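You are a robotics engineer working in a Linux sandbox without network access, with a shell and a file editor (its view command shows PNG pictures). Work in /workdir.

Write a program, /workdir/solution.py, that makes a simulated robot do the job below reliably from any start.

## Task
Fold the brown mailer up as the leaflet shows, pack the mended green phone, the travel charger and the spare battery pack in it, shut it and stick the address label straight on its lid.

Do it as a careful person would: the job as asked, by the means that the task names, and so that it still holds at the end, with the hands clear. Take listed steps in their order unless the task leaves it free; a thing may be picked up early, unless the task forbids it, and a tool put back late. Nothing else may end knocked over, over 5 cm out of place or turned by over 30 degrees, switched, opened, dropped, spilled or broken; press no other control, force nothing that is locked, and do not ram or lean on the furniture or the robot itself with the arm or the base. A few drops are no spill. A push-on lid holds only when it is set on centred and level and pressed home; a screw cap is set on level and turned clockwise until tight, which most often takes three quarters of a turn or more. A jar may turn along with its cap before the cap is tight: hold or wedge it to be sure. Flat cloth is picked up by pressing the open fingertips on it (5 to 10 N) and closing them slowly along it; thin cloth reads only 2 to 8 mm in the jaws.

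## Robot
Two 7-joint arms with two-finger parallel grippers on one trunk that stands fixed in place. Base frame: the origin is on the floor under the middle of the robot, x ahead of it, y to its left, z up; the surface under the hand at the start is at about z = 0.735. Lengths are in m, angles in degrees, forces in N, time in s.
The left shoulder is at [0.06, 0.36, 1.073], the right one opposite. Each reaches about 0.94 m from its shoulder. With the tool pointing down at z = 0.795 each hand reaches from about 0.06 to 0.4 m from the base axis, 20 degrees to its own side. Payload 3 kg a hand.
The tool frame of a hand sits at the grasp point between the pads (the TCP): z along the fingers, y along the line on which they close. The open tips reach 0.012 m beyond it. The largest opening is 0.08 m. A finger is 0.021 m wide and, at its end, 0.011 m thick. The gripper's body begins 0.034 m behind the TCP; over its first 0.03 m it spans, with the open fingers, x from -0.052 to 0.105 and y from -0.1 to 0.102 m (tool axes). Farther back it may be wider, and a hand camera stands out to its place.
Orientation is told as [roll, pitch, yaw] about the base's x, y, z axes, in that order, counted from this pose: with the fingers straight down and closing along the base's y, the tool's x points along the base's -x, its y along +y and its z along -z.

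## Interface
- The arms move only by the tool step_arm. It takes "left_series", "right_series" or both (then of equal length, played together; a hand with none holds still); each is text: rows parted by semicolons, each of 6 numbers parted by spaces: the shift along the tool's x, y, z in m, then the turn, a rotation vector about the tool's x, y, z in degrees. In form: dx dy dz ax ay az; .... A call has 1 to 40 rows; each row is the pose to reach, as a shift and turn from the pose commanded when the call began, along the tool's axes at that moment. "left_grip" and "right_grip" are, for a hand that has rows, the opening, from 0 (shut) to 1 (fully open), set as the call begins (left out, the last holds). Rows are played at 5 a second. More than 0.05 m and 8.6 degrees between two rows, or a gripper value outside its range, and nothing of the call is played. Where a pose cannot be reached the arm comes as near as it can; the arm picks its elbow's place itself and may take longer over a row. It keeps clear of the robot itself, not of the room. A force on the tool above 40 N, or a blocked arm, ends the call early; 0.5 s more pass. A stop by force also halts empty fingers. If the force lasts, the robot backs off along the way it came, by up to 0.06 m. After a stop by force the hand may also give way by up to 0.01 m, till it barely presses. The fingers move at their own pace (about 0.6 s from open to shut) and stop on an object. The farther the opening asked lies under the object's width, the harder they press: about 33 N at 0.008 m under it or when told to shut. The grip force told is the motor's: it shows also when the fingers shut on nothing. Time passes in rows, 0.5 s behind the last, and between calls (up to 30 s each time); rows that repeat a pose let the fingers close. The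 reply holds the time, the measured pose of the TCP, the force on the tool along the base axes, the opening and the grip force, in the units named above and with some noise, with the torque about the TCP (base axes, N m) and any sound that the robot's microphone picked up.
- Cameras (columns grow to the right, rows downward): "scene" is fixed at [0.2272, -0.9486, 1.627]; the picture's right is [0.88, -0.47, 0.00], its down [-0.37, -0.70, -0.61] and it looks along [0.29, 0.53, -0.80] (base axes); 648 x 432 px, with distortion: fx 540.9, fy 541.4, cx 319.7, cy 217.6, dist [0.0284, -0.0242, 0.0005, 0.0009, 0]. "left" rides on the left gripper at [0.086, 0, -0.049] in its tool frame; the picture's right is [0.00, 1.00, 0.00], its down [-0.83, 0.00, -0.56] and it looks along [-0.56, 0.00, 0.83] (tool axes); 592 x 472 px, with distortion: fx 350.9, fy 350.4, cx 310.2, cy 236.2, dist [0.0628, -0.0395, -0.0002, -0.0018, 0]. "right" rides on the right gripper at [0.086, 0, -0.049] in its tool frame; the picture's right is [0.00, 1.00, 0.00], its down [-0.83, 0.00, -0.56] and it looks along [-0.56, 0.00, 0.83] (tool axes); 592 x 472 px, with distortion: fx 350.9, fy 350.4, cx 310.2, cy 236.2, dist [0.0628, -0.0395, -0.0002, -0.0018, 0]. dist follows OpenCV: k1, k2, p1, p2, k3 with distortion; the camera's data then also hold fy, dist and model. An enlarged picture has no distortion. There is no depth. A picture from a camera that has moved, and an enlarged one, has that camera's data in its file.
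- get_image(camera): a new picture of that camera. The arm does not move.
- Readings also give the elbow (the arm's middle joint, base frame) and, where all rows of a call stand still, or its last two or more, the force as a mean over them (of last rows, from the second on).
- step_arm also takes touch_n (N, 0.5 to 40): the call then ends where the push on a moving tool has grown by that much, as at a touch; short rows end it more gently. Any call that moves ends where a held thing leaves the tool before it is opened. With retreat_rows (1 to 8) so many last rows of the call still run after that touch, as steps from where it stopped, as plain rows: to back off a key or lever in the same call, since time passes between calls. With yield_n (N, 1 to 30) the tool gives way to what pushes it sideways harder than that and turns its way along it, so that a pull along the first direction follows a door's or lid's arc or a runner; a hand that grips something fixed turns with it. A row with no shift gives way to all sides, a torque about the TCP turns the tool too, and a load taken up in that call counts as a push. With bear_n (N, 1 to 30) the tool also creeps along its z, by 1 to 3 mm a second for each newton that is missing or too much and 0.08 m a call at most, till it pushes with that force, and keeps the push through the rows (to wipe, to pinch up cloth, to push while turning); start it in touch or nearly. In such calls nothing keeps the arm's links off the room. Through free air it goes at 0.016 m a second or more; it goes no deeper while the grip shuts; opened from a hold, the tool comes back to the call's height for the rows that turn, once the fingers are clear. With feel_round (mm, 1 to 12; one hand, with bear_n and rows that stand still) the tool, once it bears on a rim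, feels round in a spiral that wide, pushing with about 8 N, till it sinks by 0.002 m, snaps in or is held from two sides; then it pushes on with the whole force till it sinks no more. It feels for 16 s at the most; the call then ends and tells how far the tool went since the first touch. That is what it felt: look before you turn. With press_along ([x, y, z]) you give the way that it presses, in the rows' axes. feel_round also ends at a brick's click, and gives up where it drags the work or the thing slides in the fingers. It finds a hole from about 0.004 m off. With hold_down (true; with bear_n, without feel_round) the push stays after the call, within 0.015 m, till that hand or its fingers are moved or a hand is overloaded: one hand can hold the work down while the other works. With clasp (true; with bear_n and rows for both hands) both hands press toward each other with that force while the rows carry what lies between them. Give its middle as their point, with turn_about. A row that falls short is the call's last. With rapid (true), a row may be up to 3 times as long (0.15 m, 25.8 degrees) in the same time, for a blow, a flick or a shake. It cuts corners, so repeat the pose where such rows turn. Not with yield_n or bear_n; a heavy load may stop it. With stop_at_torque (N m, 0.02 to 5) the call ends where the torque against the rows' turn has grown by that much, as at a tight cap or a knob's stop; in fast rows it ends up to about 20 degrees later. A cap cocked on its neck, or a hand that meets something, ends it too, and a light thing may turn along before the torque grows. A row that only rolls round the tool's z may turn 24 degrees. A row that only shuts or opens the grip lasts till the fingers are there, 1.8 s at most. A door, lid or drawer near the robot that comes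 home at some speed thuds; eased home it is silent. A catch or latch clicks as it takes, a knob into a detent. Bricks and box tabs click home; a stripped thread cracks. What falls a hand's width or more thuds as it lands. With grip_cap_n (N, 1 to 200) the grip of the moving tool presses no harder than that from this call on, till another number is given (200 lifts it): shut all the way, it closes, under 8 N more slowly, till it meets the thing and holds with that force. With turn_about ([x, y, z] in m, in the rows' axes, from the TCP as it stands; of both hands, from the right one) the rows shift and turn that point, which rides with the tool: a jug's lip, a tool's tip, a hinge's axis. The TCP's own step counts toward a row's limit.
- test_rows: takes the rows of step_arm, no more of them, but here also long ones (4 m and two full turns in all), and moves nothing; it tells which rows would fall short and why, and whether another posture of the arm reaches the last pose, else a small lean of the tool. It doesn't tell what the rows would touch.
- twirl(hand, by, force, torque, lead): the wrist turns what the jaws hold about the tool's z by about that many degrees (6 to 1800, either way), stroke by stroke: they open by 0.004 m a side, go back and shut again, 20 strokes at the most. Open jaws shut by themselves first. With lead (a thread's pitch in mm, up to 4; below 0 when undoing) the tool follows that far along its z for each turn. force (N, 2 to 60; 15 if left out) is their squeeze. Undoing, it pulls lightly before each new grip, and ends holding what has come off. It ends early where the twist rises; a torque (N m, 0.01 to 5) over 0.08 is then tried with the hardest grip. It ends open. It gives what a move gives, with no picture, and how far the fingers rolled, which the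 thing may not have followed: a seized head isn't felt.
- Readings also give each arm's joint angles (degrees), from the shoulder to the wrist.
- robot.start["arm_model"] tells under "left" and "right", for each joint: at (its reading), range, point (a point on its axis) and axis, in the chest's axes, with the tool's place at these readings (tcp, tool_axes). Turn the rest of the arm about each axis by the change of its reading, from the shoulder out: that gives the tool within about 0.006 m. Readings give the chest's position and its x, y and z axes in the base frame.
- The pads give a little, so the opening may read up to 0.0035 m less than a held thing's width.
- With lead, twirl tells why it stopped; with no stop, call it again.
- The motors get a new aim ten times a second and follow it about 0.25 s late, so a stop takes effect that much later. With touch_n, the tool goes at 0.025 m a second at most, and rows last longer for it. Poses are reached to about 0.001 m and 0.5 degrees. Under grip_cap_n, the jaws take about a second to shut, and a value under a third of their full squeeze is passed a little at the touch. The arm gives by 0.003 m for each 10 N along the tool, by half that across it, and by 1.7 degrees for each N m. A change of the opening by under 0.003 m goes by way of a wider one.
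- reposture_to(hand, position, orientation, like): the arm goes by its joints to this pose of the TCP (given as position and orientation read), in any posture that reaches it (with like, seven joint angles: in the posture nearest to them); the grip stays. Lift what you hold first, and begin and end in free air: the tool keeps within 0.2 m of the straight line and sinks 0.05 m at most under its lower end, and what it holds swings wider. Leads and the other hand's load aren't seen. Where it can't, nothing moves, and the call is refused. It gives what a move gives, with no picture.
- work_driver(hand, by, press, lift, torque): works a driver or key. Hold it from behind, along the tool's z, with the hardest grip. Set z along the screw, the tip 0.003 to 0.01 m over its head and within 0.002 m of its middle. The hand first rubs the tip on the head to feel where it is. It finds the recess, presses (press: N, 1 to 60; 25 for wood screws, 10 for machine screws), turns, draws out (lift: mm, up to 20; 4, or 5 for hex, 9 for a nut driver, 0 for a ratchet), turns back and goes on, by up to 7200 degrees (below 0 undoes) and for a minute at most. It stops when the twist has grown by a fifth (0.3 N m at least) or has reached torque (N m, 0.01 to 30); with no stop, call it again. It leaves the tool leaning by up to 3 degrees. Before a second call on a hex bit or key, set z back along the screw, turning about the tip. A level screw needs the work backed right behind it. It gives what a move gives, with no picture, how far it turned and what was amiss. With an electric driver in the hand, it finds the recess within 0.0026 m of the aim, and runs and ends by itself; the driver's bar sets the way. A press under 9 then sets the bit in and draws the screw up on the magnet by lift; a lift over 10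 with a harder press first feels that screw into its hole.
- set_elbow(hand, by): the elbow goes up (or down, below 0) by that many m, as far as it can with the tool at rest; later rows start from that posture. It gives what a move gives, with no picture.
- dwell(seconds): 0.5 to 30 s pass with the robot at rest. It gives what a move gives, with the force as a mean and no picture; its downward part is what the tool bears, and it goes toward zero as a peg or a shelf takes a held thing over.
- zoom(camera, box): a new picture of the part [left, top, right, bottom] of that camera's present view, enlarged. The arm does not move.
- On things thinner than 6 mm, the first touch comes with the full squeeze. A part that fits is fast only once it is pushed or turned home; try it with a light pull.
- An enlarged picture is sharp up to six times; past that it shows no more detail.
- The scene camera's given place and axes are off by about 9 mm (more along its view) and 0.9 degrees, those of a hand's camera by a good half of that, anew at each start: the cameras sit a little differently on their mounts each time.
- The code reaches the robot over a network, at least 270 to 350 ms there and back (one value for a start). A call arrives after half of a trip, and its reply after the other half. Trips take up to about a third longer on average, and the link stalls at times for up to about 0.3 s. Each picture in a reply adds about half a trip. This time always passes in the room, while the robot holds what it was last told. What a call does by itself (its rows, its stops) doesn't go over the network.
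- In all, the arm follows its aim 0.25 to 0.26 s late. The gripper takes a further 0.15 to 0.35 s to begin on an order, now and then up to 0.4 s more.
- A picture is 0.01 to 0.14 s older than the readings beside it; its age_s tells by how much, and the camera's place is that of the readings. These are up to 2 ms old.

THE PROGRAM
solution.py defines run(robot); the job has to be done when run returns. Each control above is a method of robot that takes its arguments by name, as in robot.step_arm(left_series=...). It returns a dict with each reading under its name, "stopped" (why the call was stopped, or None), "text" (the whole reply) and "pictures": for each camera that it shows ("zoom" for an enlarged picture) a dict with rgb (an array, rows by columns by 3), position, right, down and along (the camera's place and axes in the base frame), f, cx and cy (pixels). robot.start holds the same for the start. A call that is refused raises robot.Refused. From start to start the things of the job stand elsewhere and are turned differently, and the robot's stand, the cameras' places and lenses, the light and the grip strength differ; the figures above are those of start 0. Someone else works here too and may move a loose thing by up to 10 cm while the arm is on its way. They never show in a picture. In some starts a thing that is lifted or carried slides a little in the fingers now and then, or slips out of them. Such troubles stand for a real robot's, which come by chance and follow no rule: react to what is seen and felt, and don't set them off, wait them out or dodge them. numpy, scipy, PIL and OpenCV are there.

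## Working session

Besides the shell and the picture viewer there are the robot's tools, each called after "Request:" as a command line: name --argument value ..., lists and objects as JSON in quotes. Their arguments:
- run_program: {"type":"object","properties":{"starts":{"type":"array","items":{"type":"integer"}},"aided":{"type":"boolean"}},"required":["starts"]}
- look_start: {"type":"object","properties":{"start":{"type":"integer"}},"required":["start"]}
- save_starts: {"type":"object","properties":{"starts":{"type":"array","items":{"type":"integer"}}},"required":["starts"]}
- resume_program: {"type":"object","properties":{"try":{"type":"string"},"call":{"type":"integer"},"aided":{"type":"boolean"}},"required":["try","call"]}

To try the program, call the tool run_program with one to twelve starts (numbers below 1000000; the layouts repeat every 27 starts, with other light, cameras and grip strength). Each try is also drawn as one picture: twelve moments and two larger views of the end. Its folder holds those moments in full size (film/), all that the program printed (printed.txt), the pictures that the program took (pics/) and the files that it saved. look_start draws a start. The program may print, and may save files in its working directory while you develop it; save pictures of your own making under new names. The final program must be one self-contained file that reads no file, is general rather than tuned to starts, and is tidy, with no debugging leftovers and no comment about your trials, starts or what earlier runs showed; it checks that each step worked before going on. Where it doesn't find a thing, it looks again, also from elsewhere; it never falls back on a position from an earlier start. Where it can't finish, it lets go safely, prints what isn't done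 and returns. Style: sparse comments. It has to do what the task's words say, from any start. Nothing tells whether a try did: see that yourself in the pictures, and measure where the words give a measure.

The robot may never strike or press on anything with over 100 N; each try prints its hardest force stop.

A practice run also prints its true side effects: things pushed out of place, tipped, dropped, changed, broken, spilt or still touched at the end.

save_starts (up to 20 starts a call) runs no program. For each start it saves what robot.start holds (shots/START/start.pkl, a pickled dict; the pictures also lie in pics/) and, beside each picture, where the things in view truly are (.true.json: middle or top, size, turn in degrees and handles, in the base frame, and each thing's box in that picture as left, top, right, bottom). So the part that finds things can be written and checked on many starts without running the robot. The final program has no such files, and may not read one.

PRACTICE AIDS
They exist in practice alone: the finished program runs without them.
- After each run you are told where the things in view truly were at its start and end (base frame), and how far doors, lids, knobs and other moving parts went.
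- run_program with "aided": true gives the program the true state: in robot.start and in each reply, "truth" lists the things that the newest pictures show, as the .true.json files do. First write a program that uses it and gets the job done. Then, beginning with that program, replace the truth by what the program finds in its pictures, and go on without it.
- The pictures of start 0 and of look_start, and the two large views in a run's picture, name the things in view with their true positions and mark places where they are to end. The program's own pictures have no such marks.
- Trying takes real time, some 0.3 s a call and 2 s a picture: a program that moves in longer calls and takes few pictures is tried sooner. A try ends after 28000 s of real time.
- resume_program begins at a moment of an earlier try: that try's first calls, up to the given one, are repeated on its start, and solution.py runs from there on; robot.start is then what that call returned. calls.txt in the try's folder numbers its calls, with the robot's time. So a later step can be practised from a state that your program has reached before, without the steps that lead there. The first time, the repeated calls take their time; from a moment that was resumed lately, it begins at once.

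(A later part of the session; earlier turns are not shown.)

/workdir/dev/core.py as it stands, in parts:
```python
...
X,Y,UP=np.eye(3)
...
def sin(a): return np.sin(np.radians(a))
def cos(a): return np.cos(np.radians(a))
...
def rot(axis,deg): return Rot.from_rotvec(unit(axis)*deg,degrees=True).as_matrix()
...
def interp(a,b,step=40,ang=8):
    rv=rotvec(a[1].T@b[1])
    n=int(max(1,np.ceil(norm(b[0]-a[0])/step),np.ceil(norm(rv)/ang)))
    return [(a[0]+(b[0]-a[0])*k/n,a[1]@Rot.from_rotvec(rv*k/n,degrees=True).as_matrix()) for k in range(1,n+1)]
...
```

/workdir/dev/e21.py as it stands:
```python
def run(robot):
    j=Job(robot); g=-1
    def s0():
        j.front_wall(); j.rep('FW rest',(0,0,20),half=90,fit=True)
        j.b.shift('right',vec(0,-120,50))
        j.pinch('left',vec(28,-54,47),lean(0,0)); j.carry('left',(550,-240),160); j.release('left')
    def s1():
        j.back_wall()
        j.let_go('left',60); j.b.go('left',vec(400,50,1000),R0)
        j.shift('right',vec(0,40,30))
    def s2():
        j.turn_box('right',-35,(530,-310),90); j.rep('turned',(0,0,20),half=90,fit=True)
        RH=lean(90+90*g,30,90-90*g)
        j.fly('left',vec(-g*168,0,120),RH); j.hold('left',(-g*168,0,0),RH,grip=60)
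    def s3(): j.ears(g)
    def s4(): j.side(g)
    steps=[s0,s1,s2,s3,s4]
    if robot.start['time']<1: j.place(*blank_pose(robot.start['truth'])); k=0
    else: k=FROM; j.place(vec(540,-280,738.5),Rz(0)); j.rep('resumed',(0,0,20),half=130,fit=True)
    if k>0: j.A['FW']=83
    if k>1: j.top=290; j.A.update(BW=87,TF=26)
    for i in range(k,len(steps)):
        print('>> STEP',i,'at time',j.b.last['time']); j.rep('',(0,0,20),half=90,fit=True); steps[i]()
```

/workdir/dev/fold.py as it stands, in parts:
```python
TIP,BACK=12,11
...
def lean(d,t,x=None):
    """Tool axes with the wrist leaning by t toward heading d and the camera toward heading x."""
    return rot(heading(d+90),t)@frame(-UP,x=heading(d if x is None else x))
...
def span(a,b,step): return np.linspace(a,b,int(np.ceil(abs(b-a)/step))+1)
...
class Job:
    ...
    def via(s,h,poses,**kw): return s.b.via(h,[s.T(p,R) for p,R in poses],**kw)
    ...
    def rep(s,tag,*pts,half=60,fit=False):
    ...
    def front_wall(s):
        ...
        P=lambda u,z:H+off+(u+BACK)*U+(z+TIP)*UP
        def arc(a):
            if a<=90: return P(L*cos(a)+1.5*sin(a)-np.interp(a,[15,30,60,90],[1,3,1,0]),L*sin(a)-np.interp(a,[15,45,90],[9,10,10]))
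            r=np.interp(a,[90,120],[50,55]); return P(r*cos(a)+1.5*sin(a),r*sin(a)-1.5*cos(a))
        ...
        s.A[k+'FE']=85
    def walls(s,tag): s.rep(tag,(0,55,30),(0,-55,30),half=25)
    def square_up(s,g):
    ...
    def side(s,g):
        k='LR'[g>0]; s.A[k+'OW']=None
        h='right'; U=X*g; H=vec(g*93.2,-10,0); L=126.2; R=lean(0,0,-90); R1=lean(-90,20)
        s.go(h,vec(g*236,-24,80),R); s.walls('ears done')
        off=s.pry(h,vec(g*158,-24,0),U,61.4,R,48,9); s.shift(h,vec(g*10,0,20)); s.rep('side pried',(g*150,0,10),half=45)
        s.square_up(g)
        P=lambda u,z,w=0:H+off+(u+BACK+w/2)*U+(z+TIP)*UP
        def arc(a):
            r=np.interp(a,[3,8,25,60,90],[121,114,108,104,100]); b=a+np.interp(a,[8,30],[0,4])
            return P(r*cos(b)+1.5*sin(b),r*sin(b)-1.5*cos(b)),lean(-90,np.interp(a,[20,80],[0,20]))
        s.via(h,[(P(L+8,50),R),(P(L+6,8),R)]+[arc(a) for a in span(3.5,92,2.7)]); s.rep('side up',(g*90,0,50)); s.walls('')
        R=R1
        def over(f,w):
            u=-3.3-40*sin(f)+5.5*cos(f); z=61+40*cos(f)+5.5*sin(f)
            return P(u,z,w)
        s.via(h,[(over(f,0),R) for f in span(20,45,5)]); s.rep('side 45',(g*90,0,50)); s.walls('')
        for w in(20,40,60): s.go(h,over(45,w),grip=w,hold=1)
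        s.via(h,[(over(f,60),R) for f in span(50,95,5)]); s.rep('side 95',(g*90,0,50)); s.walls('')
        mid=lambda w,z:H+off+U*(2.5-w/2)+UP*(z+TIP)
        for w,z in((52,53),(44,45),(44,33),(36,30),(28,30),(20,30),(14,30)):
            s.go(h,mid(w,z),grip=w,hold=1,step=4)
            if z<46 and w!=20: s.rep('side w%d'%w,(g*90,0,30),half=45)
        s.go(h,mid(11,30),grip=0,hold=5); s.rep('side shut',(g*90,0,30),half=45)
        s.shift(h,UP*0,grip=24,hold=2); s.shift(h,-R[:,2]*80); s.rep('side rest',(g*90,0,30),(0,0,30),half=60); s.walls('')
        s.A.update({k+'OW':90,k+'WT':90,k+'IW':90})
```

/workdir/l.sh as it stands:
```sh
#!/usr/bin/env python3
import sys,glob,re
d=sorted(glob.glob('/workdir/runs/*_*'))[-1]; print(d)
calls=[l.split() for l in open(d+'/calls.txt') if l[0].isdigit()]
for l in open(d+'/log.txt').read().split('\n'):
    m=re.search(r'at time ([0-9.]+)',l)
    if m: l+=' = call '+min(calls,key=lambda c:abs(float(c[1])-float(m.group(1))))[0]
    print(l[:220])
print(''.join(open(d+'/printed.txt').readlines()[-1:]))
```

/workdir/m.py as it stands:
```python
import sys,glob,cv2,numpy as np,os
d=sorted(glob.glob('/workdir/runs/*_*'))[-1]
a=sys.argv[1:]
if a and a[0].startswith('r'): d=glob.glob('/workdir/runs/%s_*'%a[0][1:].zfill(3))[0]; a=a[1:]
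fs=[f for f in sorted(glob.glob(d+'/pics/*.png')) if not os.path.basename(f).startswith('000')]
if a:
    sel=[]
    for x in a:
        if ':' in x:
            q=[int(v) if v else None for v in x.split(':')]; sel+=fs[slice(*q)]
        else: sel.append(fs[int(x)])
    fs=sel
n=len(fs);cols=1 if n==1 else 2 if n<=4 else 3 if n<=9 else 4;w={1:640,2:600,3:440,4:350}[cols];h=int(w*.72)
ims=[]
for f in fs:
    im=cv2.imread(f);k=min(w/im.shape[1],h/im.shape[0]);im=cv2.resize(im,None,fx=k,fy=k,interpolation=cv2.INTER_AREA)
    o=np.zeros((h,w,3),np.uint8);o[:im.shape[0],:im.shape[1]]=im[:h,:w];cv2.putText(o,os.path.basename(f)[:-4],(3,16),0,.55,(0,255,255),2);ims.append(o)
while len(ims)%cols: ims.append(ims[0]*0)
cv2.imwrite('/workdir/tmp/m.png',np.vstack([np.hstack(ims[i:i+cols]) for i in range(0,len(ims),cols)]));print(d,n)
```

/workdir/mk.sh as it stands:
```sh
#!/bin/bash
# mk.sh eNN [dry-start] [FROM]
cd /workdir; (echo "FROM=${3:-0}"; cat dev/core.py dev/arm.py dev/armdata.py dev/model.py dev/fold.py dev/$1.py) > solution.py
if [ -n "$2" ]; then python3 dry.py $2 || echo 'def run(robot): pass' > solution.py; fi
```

```bash
cd /workdir; sed -n '/ears done/,/side 45/p' tmp/o.txt | grep '^#' | cut -c1-120 | tail -22; ls runs/068_start7/pics | tail -32 | grep png | tr '\n' ' '; python3 m.py -26:-14
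```

```text
#31 t=273 r [-235.7  -24.6   15.6] err [ 0.7 -0.6  1.1] 0.2 F [ 0.2  0.  -0.2] w 0.0 g 229 
#32 t=275 r [-235.6  -25.1   12.7] err [ 0.8 -1.1  1.3] 0.2 F [ 0.7 -0.2  0.1] w 0.0 g 229 
#33 t=276 r [-236.5  -24.9   11.6] err [-0.1 -0.9  1. ] 0.2 F [ 0.2 -0.1  0.1] w 0.0 g 229 
#34 t=278 r [-232.   -24.2   10.7] err [-7.8 -0.2  0.1] 0.2 F [ 0.1 -0.4 -0.2] w 0.0 g 225 touch
#35 t=280 r [-232.   -24.2   10.7] err [-0.  -0.2 -0.3] 0.2 F [-0.1 -0.1  0. ] w 0.0 g 225 
#36 t=281 r [-232.   -24.2   10.7] err [-0.  -0.2 -0.7] 0.2 F [0.2 0.1 0. ] w 0.0 g 226 
#37 t=283 r [-232.   -24.2   10.7] err [-0.  -0.2 -1.1] 0.2 F [0.2 0.  0.1] w 0.0 g 225 
#38 t=285 r [-230.4  -24.6   11.1] err [-1.4 -0.6 -0.7] 0.2 F [-2.5  0.9  0.4] w 0.0 g 223 
#39 t=287 r [-230.1  -24.4   11.3] err [-3.6 -0.4 -0.5] 0.4 F [-7.9 -2.4 -0.1] w 0.0 g 223 
#40 t=289 r [-229.8  -24.2   17.2] err [-3.6 -0.2 -0. ] 0.4 F [-6.9 -1.8  1.3] w 0.0 g 223 
#41 t=294 r [-208.7  -24.1   59.1] err [-2.6 -0.1  1.7] 0.3 F [-3.3 -0.8  1.5] w 0.0 g 202 
#43 t=297 r [-244.5  -24.    17.5] err [-0.2  0.  -0.6] 0.2 F [-1.1  0.4 -0.3] w 0.0 g 237 
#44 t=298 r [-253.4  -25.1   38.5] err [ 0.9 -1.1  0.4] 0.2 F [-0.5 -0.2 -0.1] w 0.0 g 246 
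#46 t=302 r [-44.8 -63.1  56.1] err [ 0.2 -0.1  0.1] 0.2 F [-0.4 -5.6  0.5] w 0.0 g 70 
#49 t=308 r [-44.9  23.9 202.2] err [ 0.1 -1.1  0.2] 0.1 F [0.9 0.7 0.3] w 0.0 g 101 
#52 t=312 r [-231.   -22.2  260.1] err [-1.  -2.2  0.1] 0.3 F [ 0.5 -0.9  0. ] w 0.0 g 291 
#55 t=322 r [-100.6   -9.4  112.7] err [-0.5  0.6  0.7] 0.3 F [ 0.5 -0.9  0.3] w 0.0 g 103 
#56 t=323 r [-95.4 -10.2 111.4] err [ 0.  -0.2 -0.2] 0.3 F [ 0.2  0.  -0.1] w 0.0 g 98 
#60 t=327 r [-77.1 -10.9 104. ] err [-0.4 -0.9 -1.2] 0.3 F [-0.3 -0.1 -0.1] w 0.0 g 79 
202_zoom.png 203_zoom.png 204_zoom.png 210_zoom.png 211_zoom.png 212_zoom.png 215_zoom.png 217_zoom.png 219_zoom.png 222_zoom.png 225_zoom.png 227_zoom.png 230_zoom.png 231_zoom.png 232_zoom.png 233_zoom.png /workdir/runs/068_start7 12
```

View /workdir/tmp/m.png

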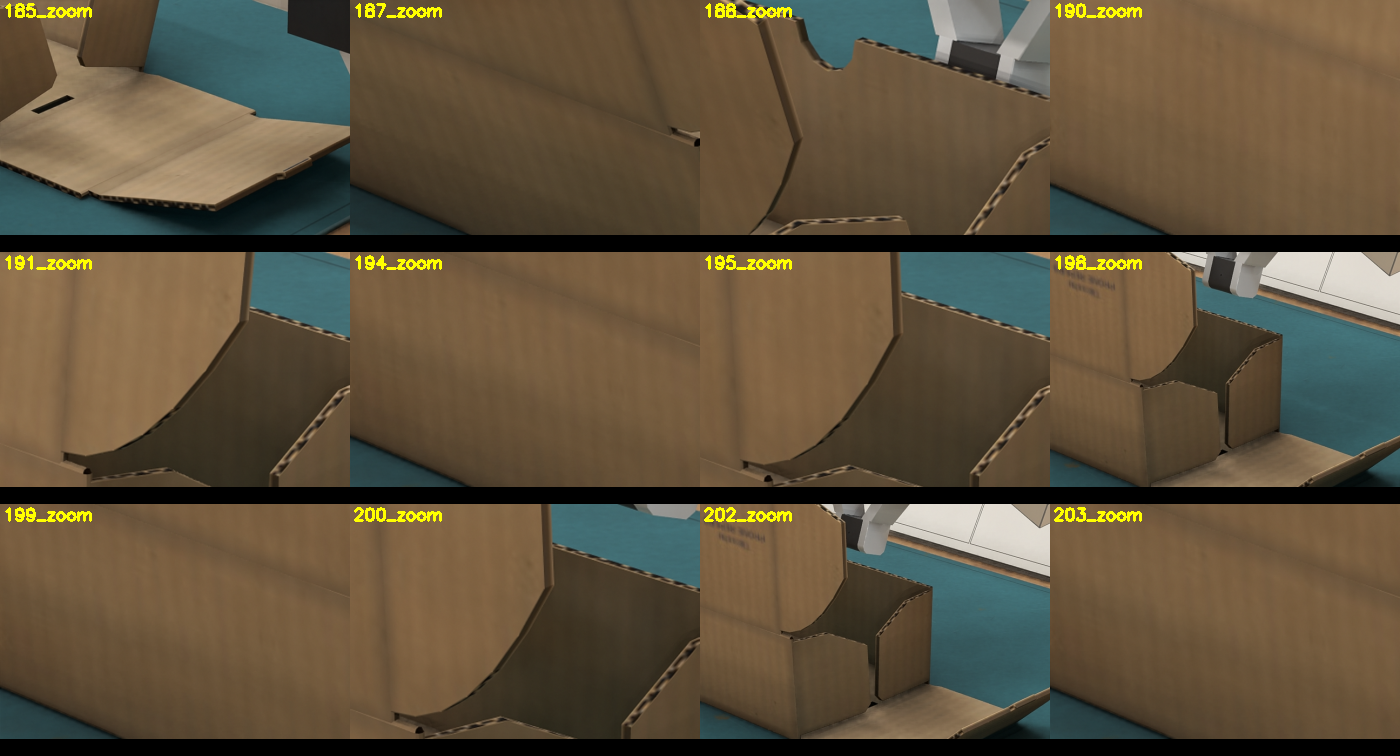

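```bash
cd /workdir; python3 - <<'EOF'
s=open('dev/fold.py').read()
a=s.index("        def arc(a):\n            r=np.interp(a,[3,8,25"); b=s.index("        R=R1\n")
s=s[:a]+'''        def arc(k):
            ow,curl,d,low,out,fwd=[np.interp(k,[0,10,20,30,40,50],v) for v in((0,0,24,50,74,92),(13,35,35,35,32,28),(0,0,0,3,16,24),(9,9,9,7,0,0),(10,16,26,26,12,0),(0,0,0,4,14,20))]
            a=ow+curl; E=H+off+U*(63*cos(ow)+(63-d)*cos(a)+d/16*sin(a))+UP*(63*sin(ow)+(63-d)*sin(a)-d/16*cos(a))
            Q=rot(Y,g*out)@lean(-90,fwd)
            return E+rot(Y,g*out)@(U*BACK+UP*(TIP-low)),Q
        p,Q=arc(0)
        s.via(h,[(p+U*10+UP*45,Q),(p+U*9+UP*8,Q),(p+U*7+UP*1,Q)]+[arc(k) for k in span(0,20,1.2)]); s.rep('side 24',(g*150,0,30))
        s.via(h,[arc(k) for k in span(21,50,1.2)]); s.rep('side up',(g*90,0,50)); s.walls('')
'''+s[b:]
s=s.replace("span(20,45,5)","span(30,45,5)").replace("s.rep(tag,(0,55,30),(0,-55,30),half=25)","s.rep(tag,(0,0,30),half=45)")
open('dev/fold.py','w').write(s)
EOF
./mk.sh e21 7 0 | grep -v 'TF arm'; ./mk.sh e21 "" 4; sed -i 's/j.A.update(BW=87,TF=26)/j.A.update(BW=87,TF=26)\n    if k>3: RH=j.aim("left")[1]; j.b.sync("left"); j.b.shift("left",0,hold=4,bear_n=30,hold_down=True,press_along=[float(v) for v in -RH.T@UP])/' dev/e21.py; ./mk.sh e21 "" 4
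```

```text
!! call 82 ['right'] ik 0 gap 41 [array([ -63.3,   57.2,   60.4,  121.8,  -39.1,   65.3, -144.4])]
  near left FW finger #27:-3
  near right FW finger #66:-2
  near right LLW body #80:2 #81:2
  near right LFE finger #111:-2 #113:-2 #117:-5
dry ok gap 41 119 calls 298 s
```

Request:
resume_program --try "068_start7" --call 129 --aided true

```text
start 7: the program crashed; ended at 343 s after 47 calls; force stops 0; side effects: pk label feed is still touched; pk box right inner is still touched; pk box left inner is still touched; picture: runs/069_start7/film.png
truly, at the start (base frame, m): brown mailer middle [0.547, -0.282, 0.738], turned 132.0 degrees; mended green phone middle [0.558, -0.632, 0.743], turned 1.0 degrees; brown mailer inside top [0.544, -0.285, 0.74], turned 132.0 degrees; travel charger middle [0.399, -0.657, 0.745], turned 134.0 degrees; spare battery pack middle [0.644, -0.739, 0.743], turned 92.0 degrees; address label middle [0.466, 0.021, 0.81], turned -95.0 degrees; brown mailer right front ear middle [0.533, -0.145, 0.738], turned to -0.0 degrees (shut 90.0, open 0.0); label feeder middle [0.509, 0.017, 0.772], turned -95.0 degrees; brown mailer front wall middle [0.608, -0.228, 0.738], turned to 0.0 degrees (shut 90.0, open 0.0); brown mailer left lid wing middle [0.495, -0.468, 0.738], turned to 0.0 degrees (shut 90.0, open 0.0); brown mailer right outer wall middle [0.465, -0.189, 0.738], turned to -0.0 degrees (shut 90.0, open 0.0); brown mailer tuck flap middle [0.368, -0.441, 0.738], turned to -0.0 degrees (shut 90.0, open 0.0); brown mailer right wall top middle [0.442, -0.164, 0.738], turned to -0.0 degrees (shut 90.0, open 0.0); brown mailer lid middle [0.425, -0.39, 0.738], turned to -0.0 degrees (shut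 90.0, open 0.0); brown mailer right inner wall middle [0.421, -0.139, 0.738], turned to -0.0 degrees (shut 90.0, open 0.0); brown mailer left back ear middle [0.561, -0.42, 0.738], turned to 0.0 degrees (shut 90.0, open 0.0)
truly, at the end (base frame, m): brown mailer middle [0.529, -0.312, 0.739], turned 90.0 degrees; mended green phone middle [0.558, -0.632, 0.743], turned 1.0 degrees; travel charger middle [0.399, -0.657, 0.745], turned 134.0 degrees; spare battery pack middle [0.644, -0.739, 0.743], turned 92.0 degrees; address label middle [0.466, 0.021, 0.81], turned -95.0 degrees; brown mailer left inner wall middle [0.53, -0.391, 0.777], turned to 129.2 degrees (shut 90.0, open 0.0); brown mailer right wall top middle [0.529, -0.154, 0.738], turned to -1.1 degrees (shut 90.0, open 0.0); brown mailer left outer wall middle [0.53, -0.405, 0.769], turned to 90.3 degrees (shut 90.0, open 0.0); brown mailer left wall top middle [0.53, -0.403, 0.803], turned to 30.6 degrees (shut 90.0, open 0.0); brown mailer right inner wall middle [0.529, -0.121, 0.738], turned to 1.3 degrees (shut 90.0, open 0.0); brown mailer right outer wall middle [0.529, -0.188, 0.739], turned to -0.1 degrees (shut 90.0, open 0.0); brown mailer left back ear middle [0.497, -0.402, 0.77], turned to 89.8 degrees (shut 90.0, open 0.0); brown mailer right front ear middle [0.586, -0.199, 0.767], turned to -10.1 degrees (shut 90.0, open 0.0); brown mailer right back ear middle [0.469, -0.2, 0.767], turned to -13.2 degrees (shut 90.0, open 0.0); brown mailer front wall middle [0.583, -0.312, 0.769], turned to 86.2 degrees (shut 90.0, open 0.0); brown mailer left lid wing middle [0.466, -0.416, 0.849], turned to 0.4 degrees (shut 90.0, open 0.0)
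truly, parts that move: brown mailer right front ear turns from 90 (shut) to 0 (open) degrees: -0 at the start, -10.2 to -0 on the way, -10.1 at the end; brown mailer front wall turns from 90 (shut) to 0 (open) degrees: 0 at the start, 0 to 92.7 on the way, 86.2 at the end; brown mailer left lid wing turns from 90 (shut) to 0 (open) degrees: 0 at the start, 0 to 1.4 on the way, 0.4 at the end; brown mailer right outer wall turns from 90 (shut) to 0 (open) degrees: -0 at the start, -0.4 to 2.6 on the way, -0.1 at the end; brown mailer tuck flap turns from 90 (shut) to 0 (open) degrees: -0 at the start, -0 to 25.7 on the way, 25.7 at the end; brown mailer right wall top turns from 90 (shut) to 0 (open) degrees: -0 at the start, -1.2 to -0 on the way, -1.1 at the end; brown mailer lid turns from 90 (shut) to 0 (open) degrees: -0 at the start, -0 to 5.2 on the way, 1.5 at the end; brown mailer right inner wall turns from 90 (shut) to 0 (open) degrees: -0 at the start, -0 to 1.3 on the way, 1.3 at the end
Traceback (most recent call last):
  File "solution.py", line 479, in run
    print('>> STEP',i,'at time',j.b.last['time']); j.rep('',(0,0,20),half=90,fit=True); steps[i]()
                                                                                        ~~~~~~~~^^
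  File "solution.py", line 471, in s4
    def s4(): j.side(g)
              ~~~~~~^^^
  File "solution.py", line 451, in side
    s.go(h,mid(w,z),grip=w,hold=1,step=4)
    ~~~~^^^^^^^^^^^^^^^^^^^^^^^^^^^^^^^^^
  File "solution.py", line 281, in go
    def go(s,h,p,R=None,**kw): return s.via(h,[(p,s.aim(h)[1] if R is None else R)],**kw)
                                      ~~~~~^^^^^^^^^^^^^^^^^^^^^^^^^^^^^^^^^^^^^^^^^^^^^^
  File "solution.py", line 280, in via
    def via(s,h,poses,**kw): return s.b.via(h,[s.T(p,R) for p,R in poses],**kw)
                                    ~~~~~~~^^^^^^^^^^^^^^^^^^^^^^^^^^^^^^^^^^^^
  File "solution.py", line 112, in via
    return s.play({h:path+[path[-1]]*hold},{h:grip},**kw)
           ~~~~~~^^^^^^^^^^^^^^^^^^^^^^^^^^^^^^^^^^^^^^^^
  File "solution.py", line 105, in play
    if not soft and 'as much as was asked' not in s.last['text']: raise Trouble(s.last['stopped'])
                                                                  ^^^^^^^^^^^^^^^^^^^^^^^^^^^^^^^^
<run_path>.Trouble: stopped in row 2 (right hand): the held thing left the tool; the commanded pose is now the measured one
```

```bash
cd /workdir; ./l.sh > tmp/o.txt; sed '/side 95/,$d' tmp/o.txt | grep  -e '>>' -e leant | cut -c1-150 ; sed -n '/side 95/,$p' tmp/o.txt | cut -c1-150; python3 m.py -12:
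```

```text
>> resumed LBE=80 LFE=85 ([0.529, -0.312, 0.739], 90.0, 0)
>> STEP 4 at time 267.4 = call 132
>>  LBE=80 LFE=85 ([0.529, -0.312, 0.739], 90.0, 0)
>> ears done LFE=85 ([0.529, -0.312, 0.739], 90.0, 0)
>> pried True LBE=80 LFE=85 LIW=38 LWT=12 ([0.53, -0.312, 0.739], 90.0, 0)
>> side pried LIW=16 ([0.53, -0.312, 0.739], 90.0, 0)
>> FW pushed BW=72 FW=93 LBE=80 LFE=85 ([0.529, -0.312, 0.739], 90.0, 0)
>> BW pushed L=5 TF=26 ([0.529, -0.312, 0.739], 90.0, 0)
>> squared BW=87 FW=87 ([0.529, -0.312, 0.739], 90.0, 0)
>> side 24 LBE=80 LFE=85 LIW=36 LOW=13 LWT=12 ([0.529, -0.312, 0.743], 90.0, 3)
>> side up LFE=87 LIW=55 LOW=74 LWT=14 ([0.529, -0.312, 0.739], 90.0, 0)
>>  LFE=87 LIW=55 LOW=74 LWT=14 ([0.529, -0.312, 0.739], 90.0, 0)
>> side 45 LFE=88 LIW=59 LOW=78 LWT=12 ([0.529, -0.312, 0.739], 90.0, 0)
>>  LFE=88 LIW=59 LOW=78 LWT=12 ([0.529, -0.312, 0.739], 90.0, 0)
>> side 95 LBE=89 LFE=89 LIW=94 LOW=88 LWT=11 ([0.53, -0.312, 0.739], 90.0, 0)
>>  LBE=89 LFE=89 LIW=94 LOW=87 LWT=11 ([0.53, -0.312, 0.739], 90.0, 0)
#39 t=332 r [-69.5 -11.7  64.3] err [ 0.  -1.7 -0.7] 0.3 F [-0.8 -0.2  0.8] w 51.9 g 66 
#40 t=334 r [-73.9 -12.1  57.5] err [-0.4 -2.1  0.5] 0.3 F [-0.5 -0.5  1.4] w 44.0 g 70 
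>> side w44 LBE=89 LFE=89 LIW=114 LOW=89 LWT=9 ([0.53, -0.312, 0.739], 90.0, 0)
#42 t=336 r [-73.9 -12.3  46.7] err [-0.4 -2.3  1.7] 0.3 F [-0.2 -0.   0.5] w 44.1 g 71 
>> side w44 LBE=89 LFE=89 LIW=124 LOW=89 LWT=9 ([0.53, -0.312, 0.739], 90.0, 0)
#44 t=338 r [-77.5 -13.1  44.4] err [ 0.  -3.1  2.4] 0.5 F [ 0.2 -2.4  2.8] w 39.5 g 74 
>> side w36 LBE=90 LFE=90 LIW=132 LOW=90 LWT=9 ([0.53, -0.312, 0.738], 90.0, 0)
#46 t=340 r [-80.6 -13.6  43.9] err [ 0.9 -3.6  1.9] 0.6 F [ 1.8 -1.1  6. ] w 28.6 g 77 
>> side w28 LBE=90 LFE=90 LIW=138 LOW=90 LWT=10 ([0.53, -0.312, 0.739], 90.0, 0)
#48 t=342 r [-84.8 -13.3  44.8] err [ 0.7 -3.3  2.8] 0.4 F [ 1.5 -1.1  0.8] w 20.7 g 82 stopped in row 2 (right hand): the held thing left the tool; t

<run_path>.Trouble: stopped in row 2 (right hand): the held thing left the tool; the commanded pose is now the measured one

/workdir/runs/069_start7 12
```

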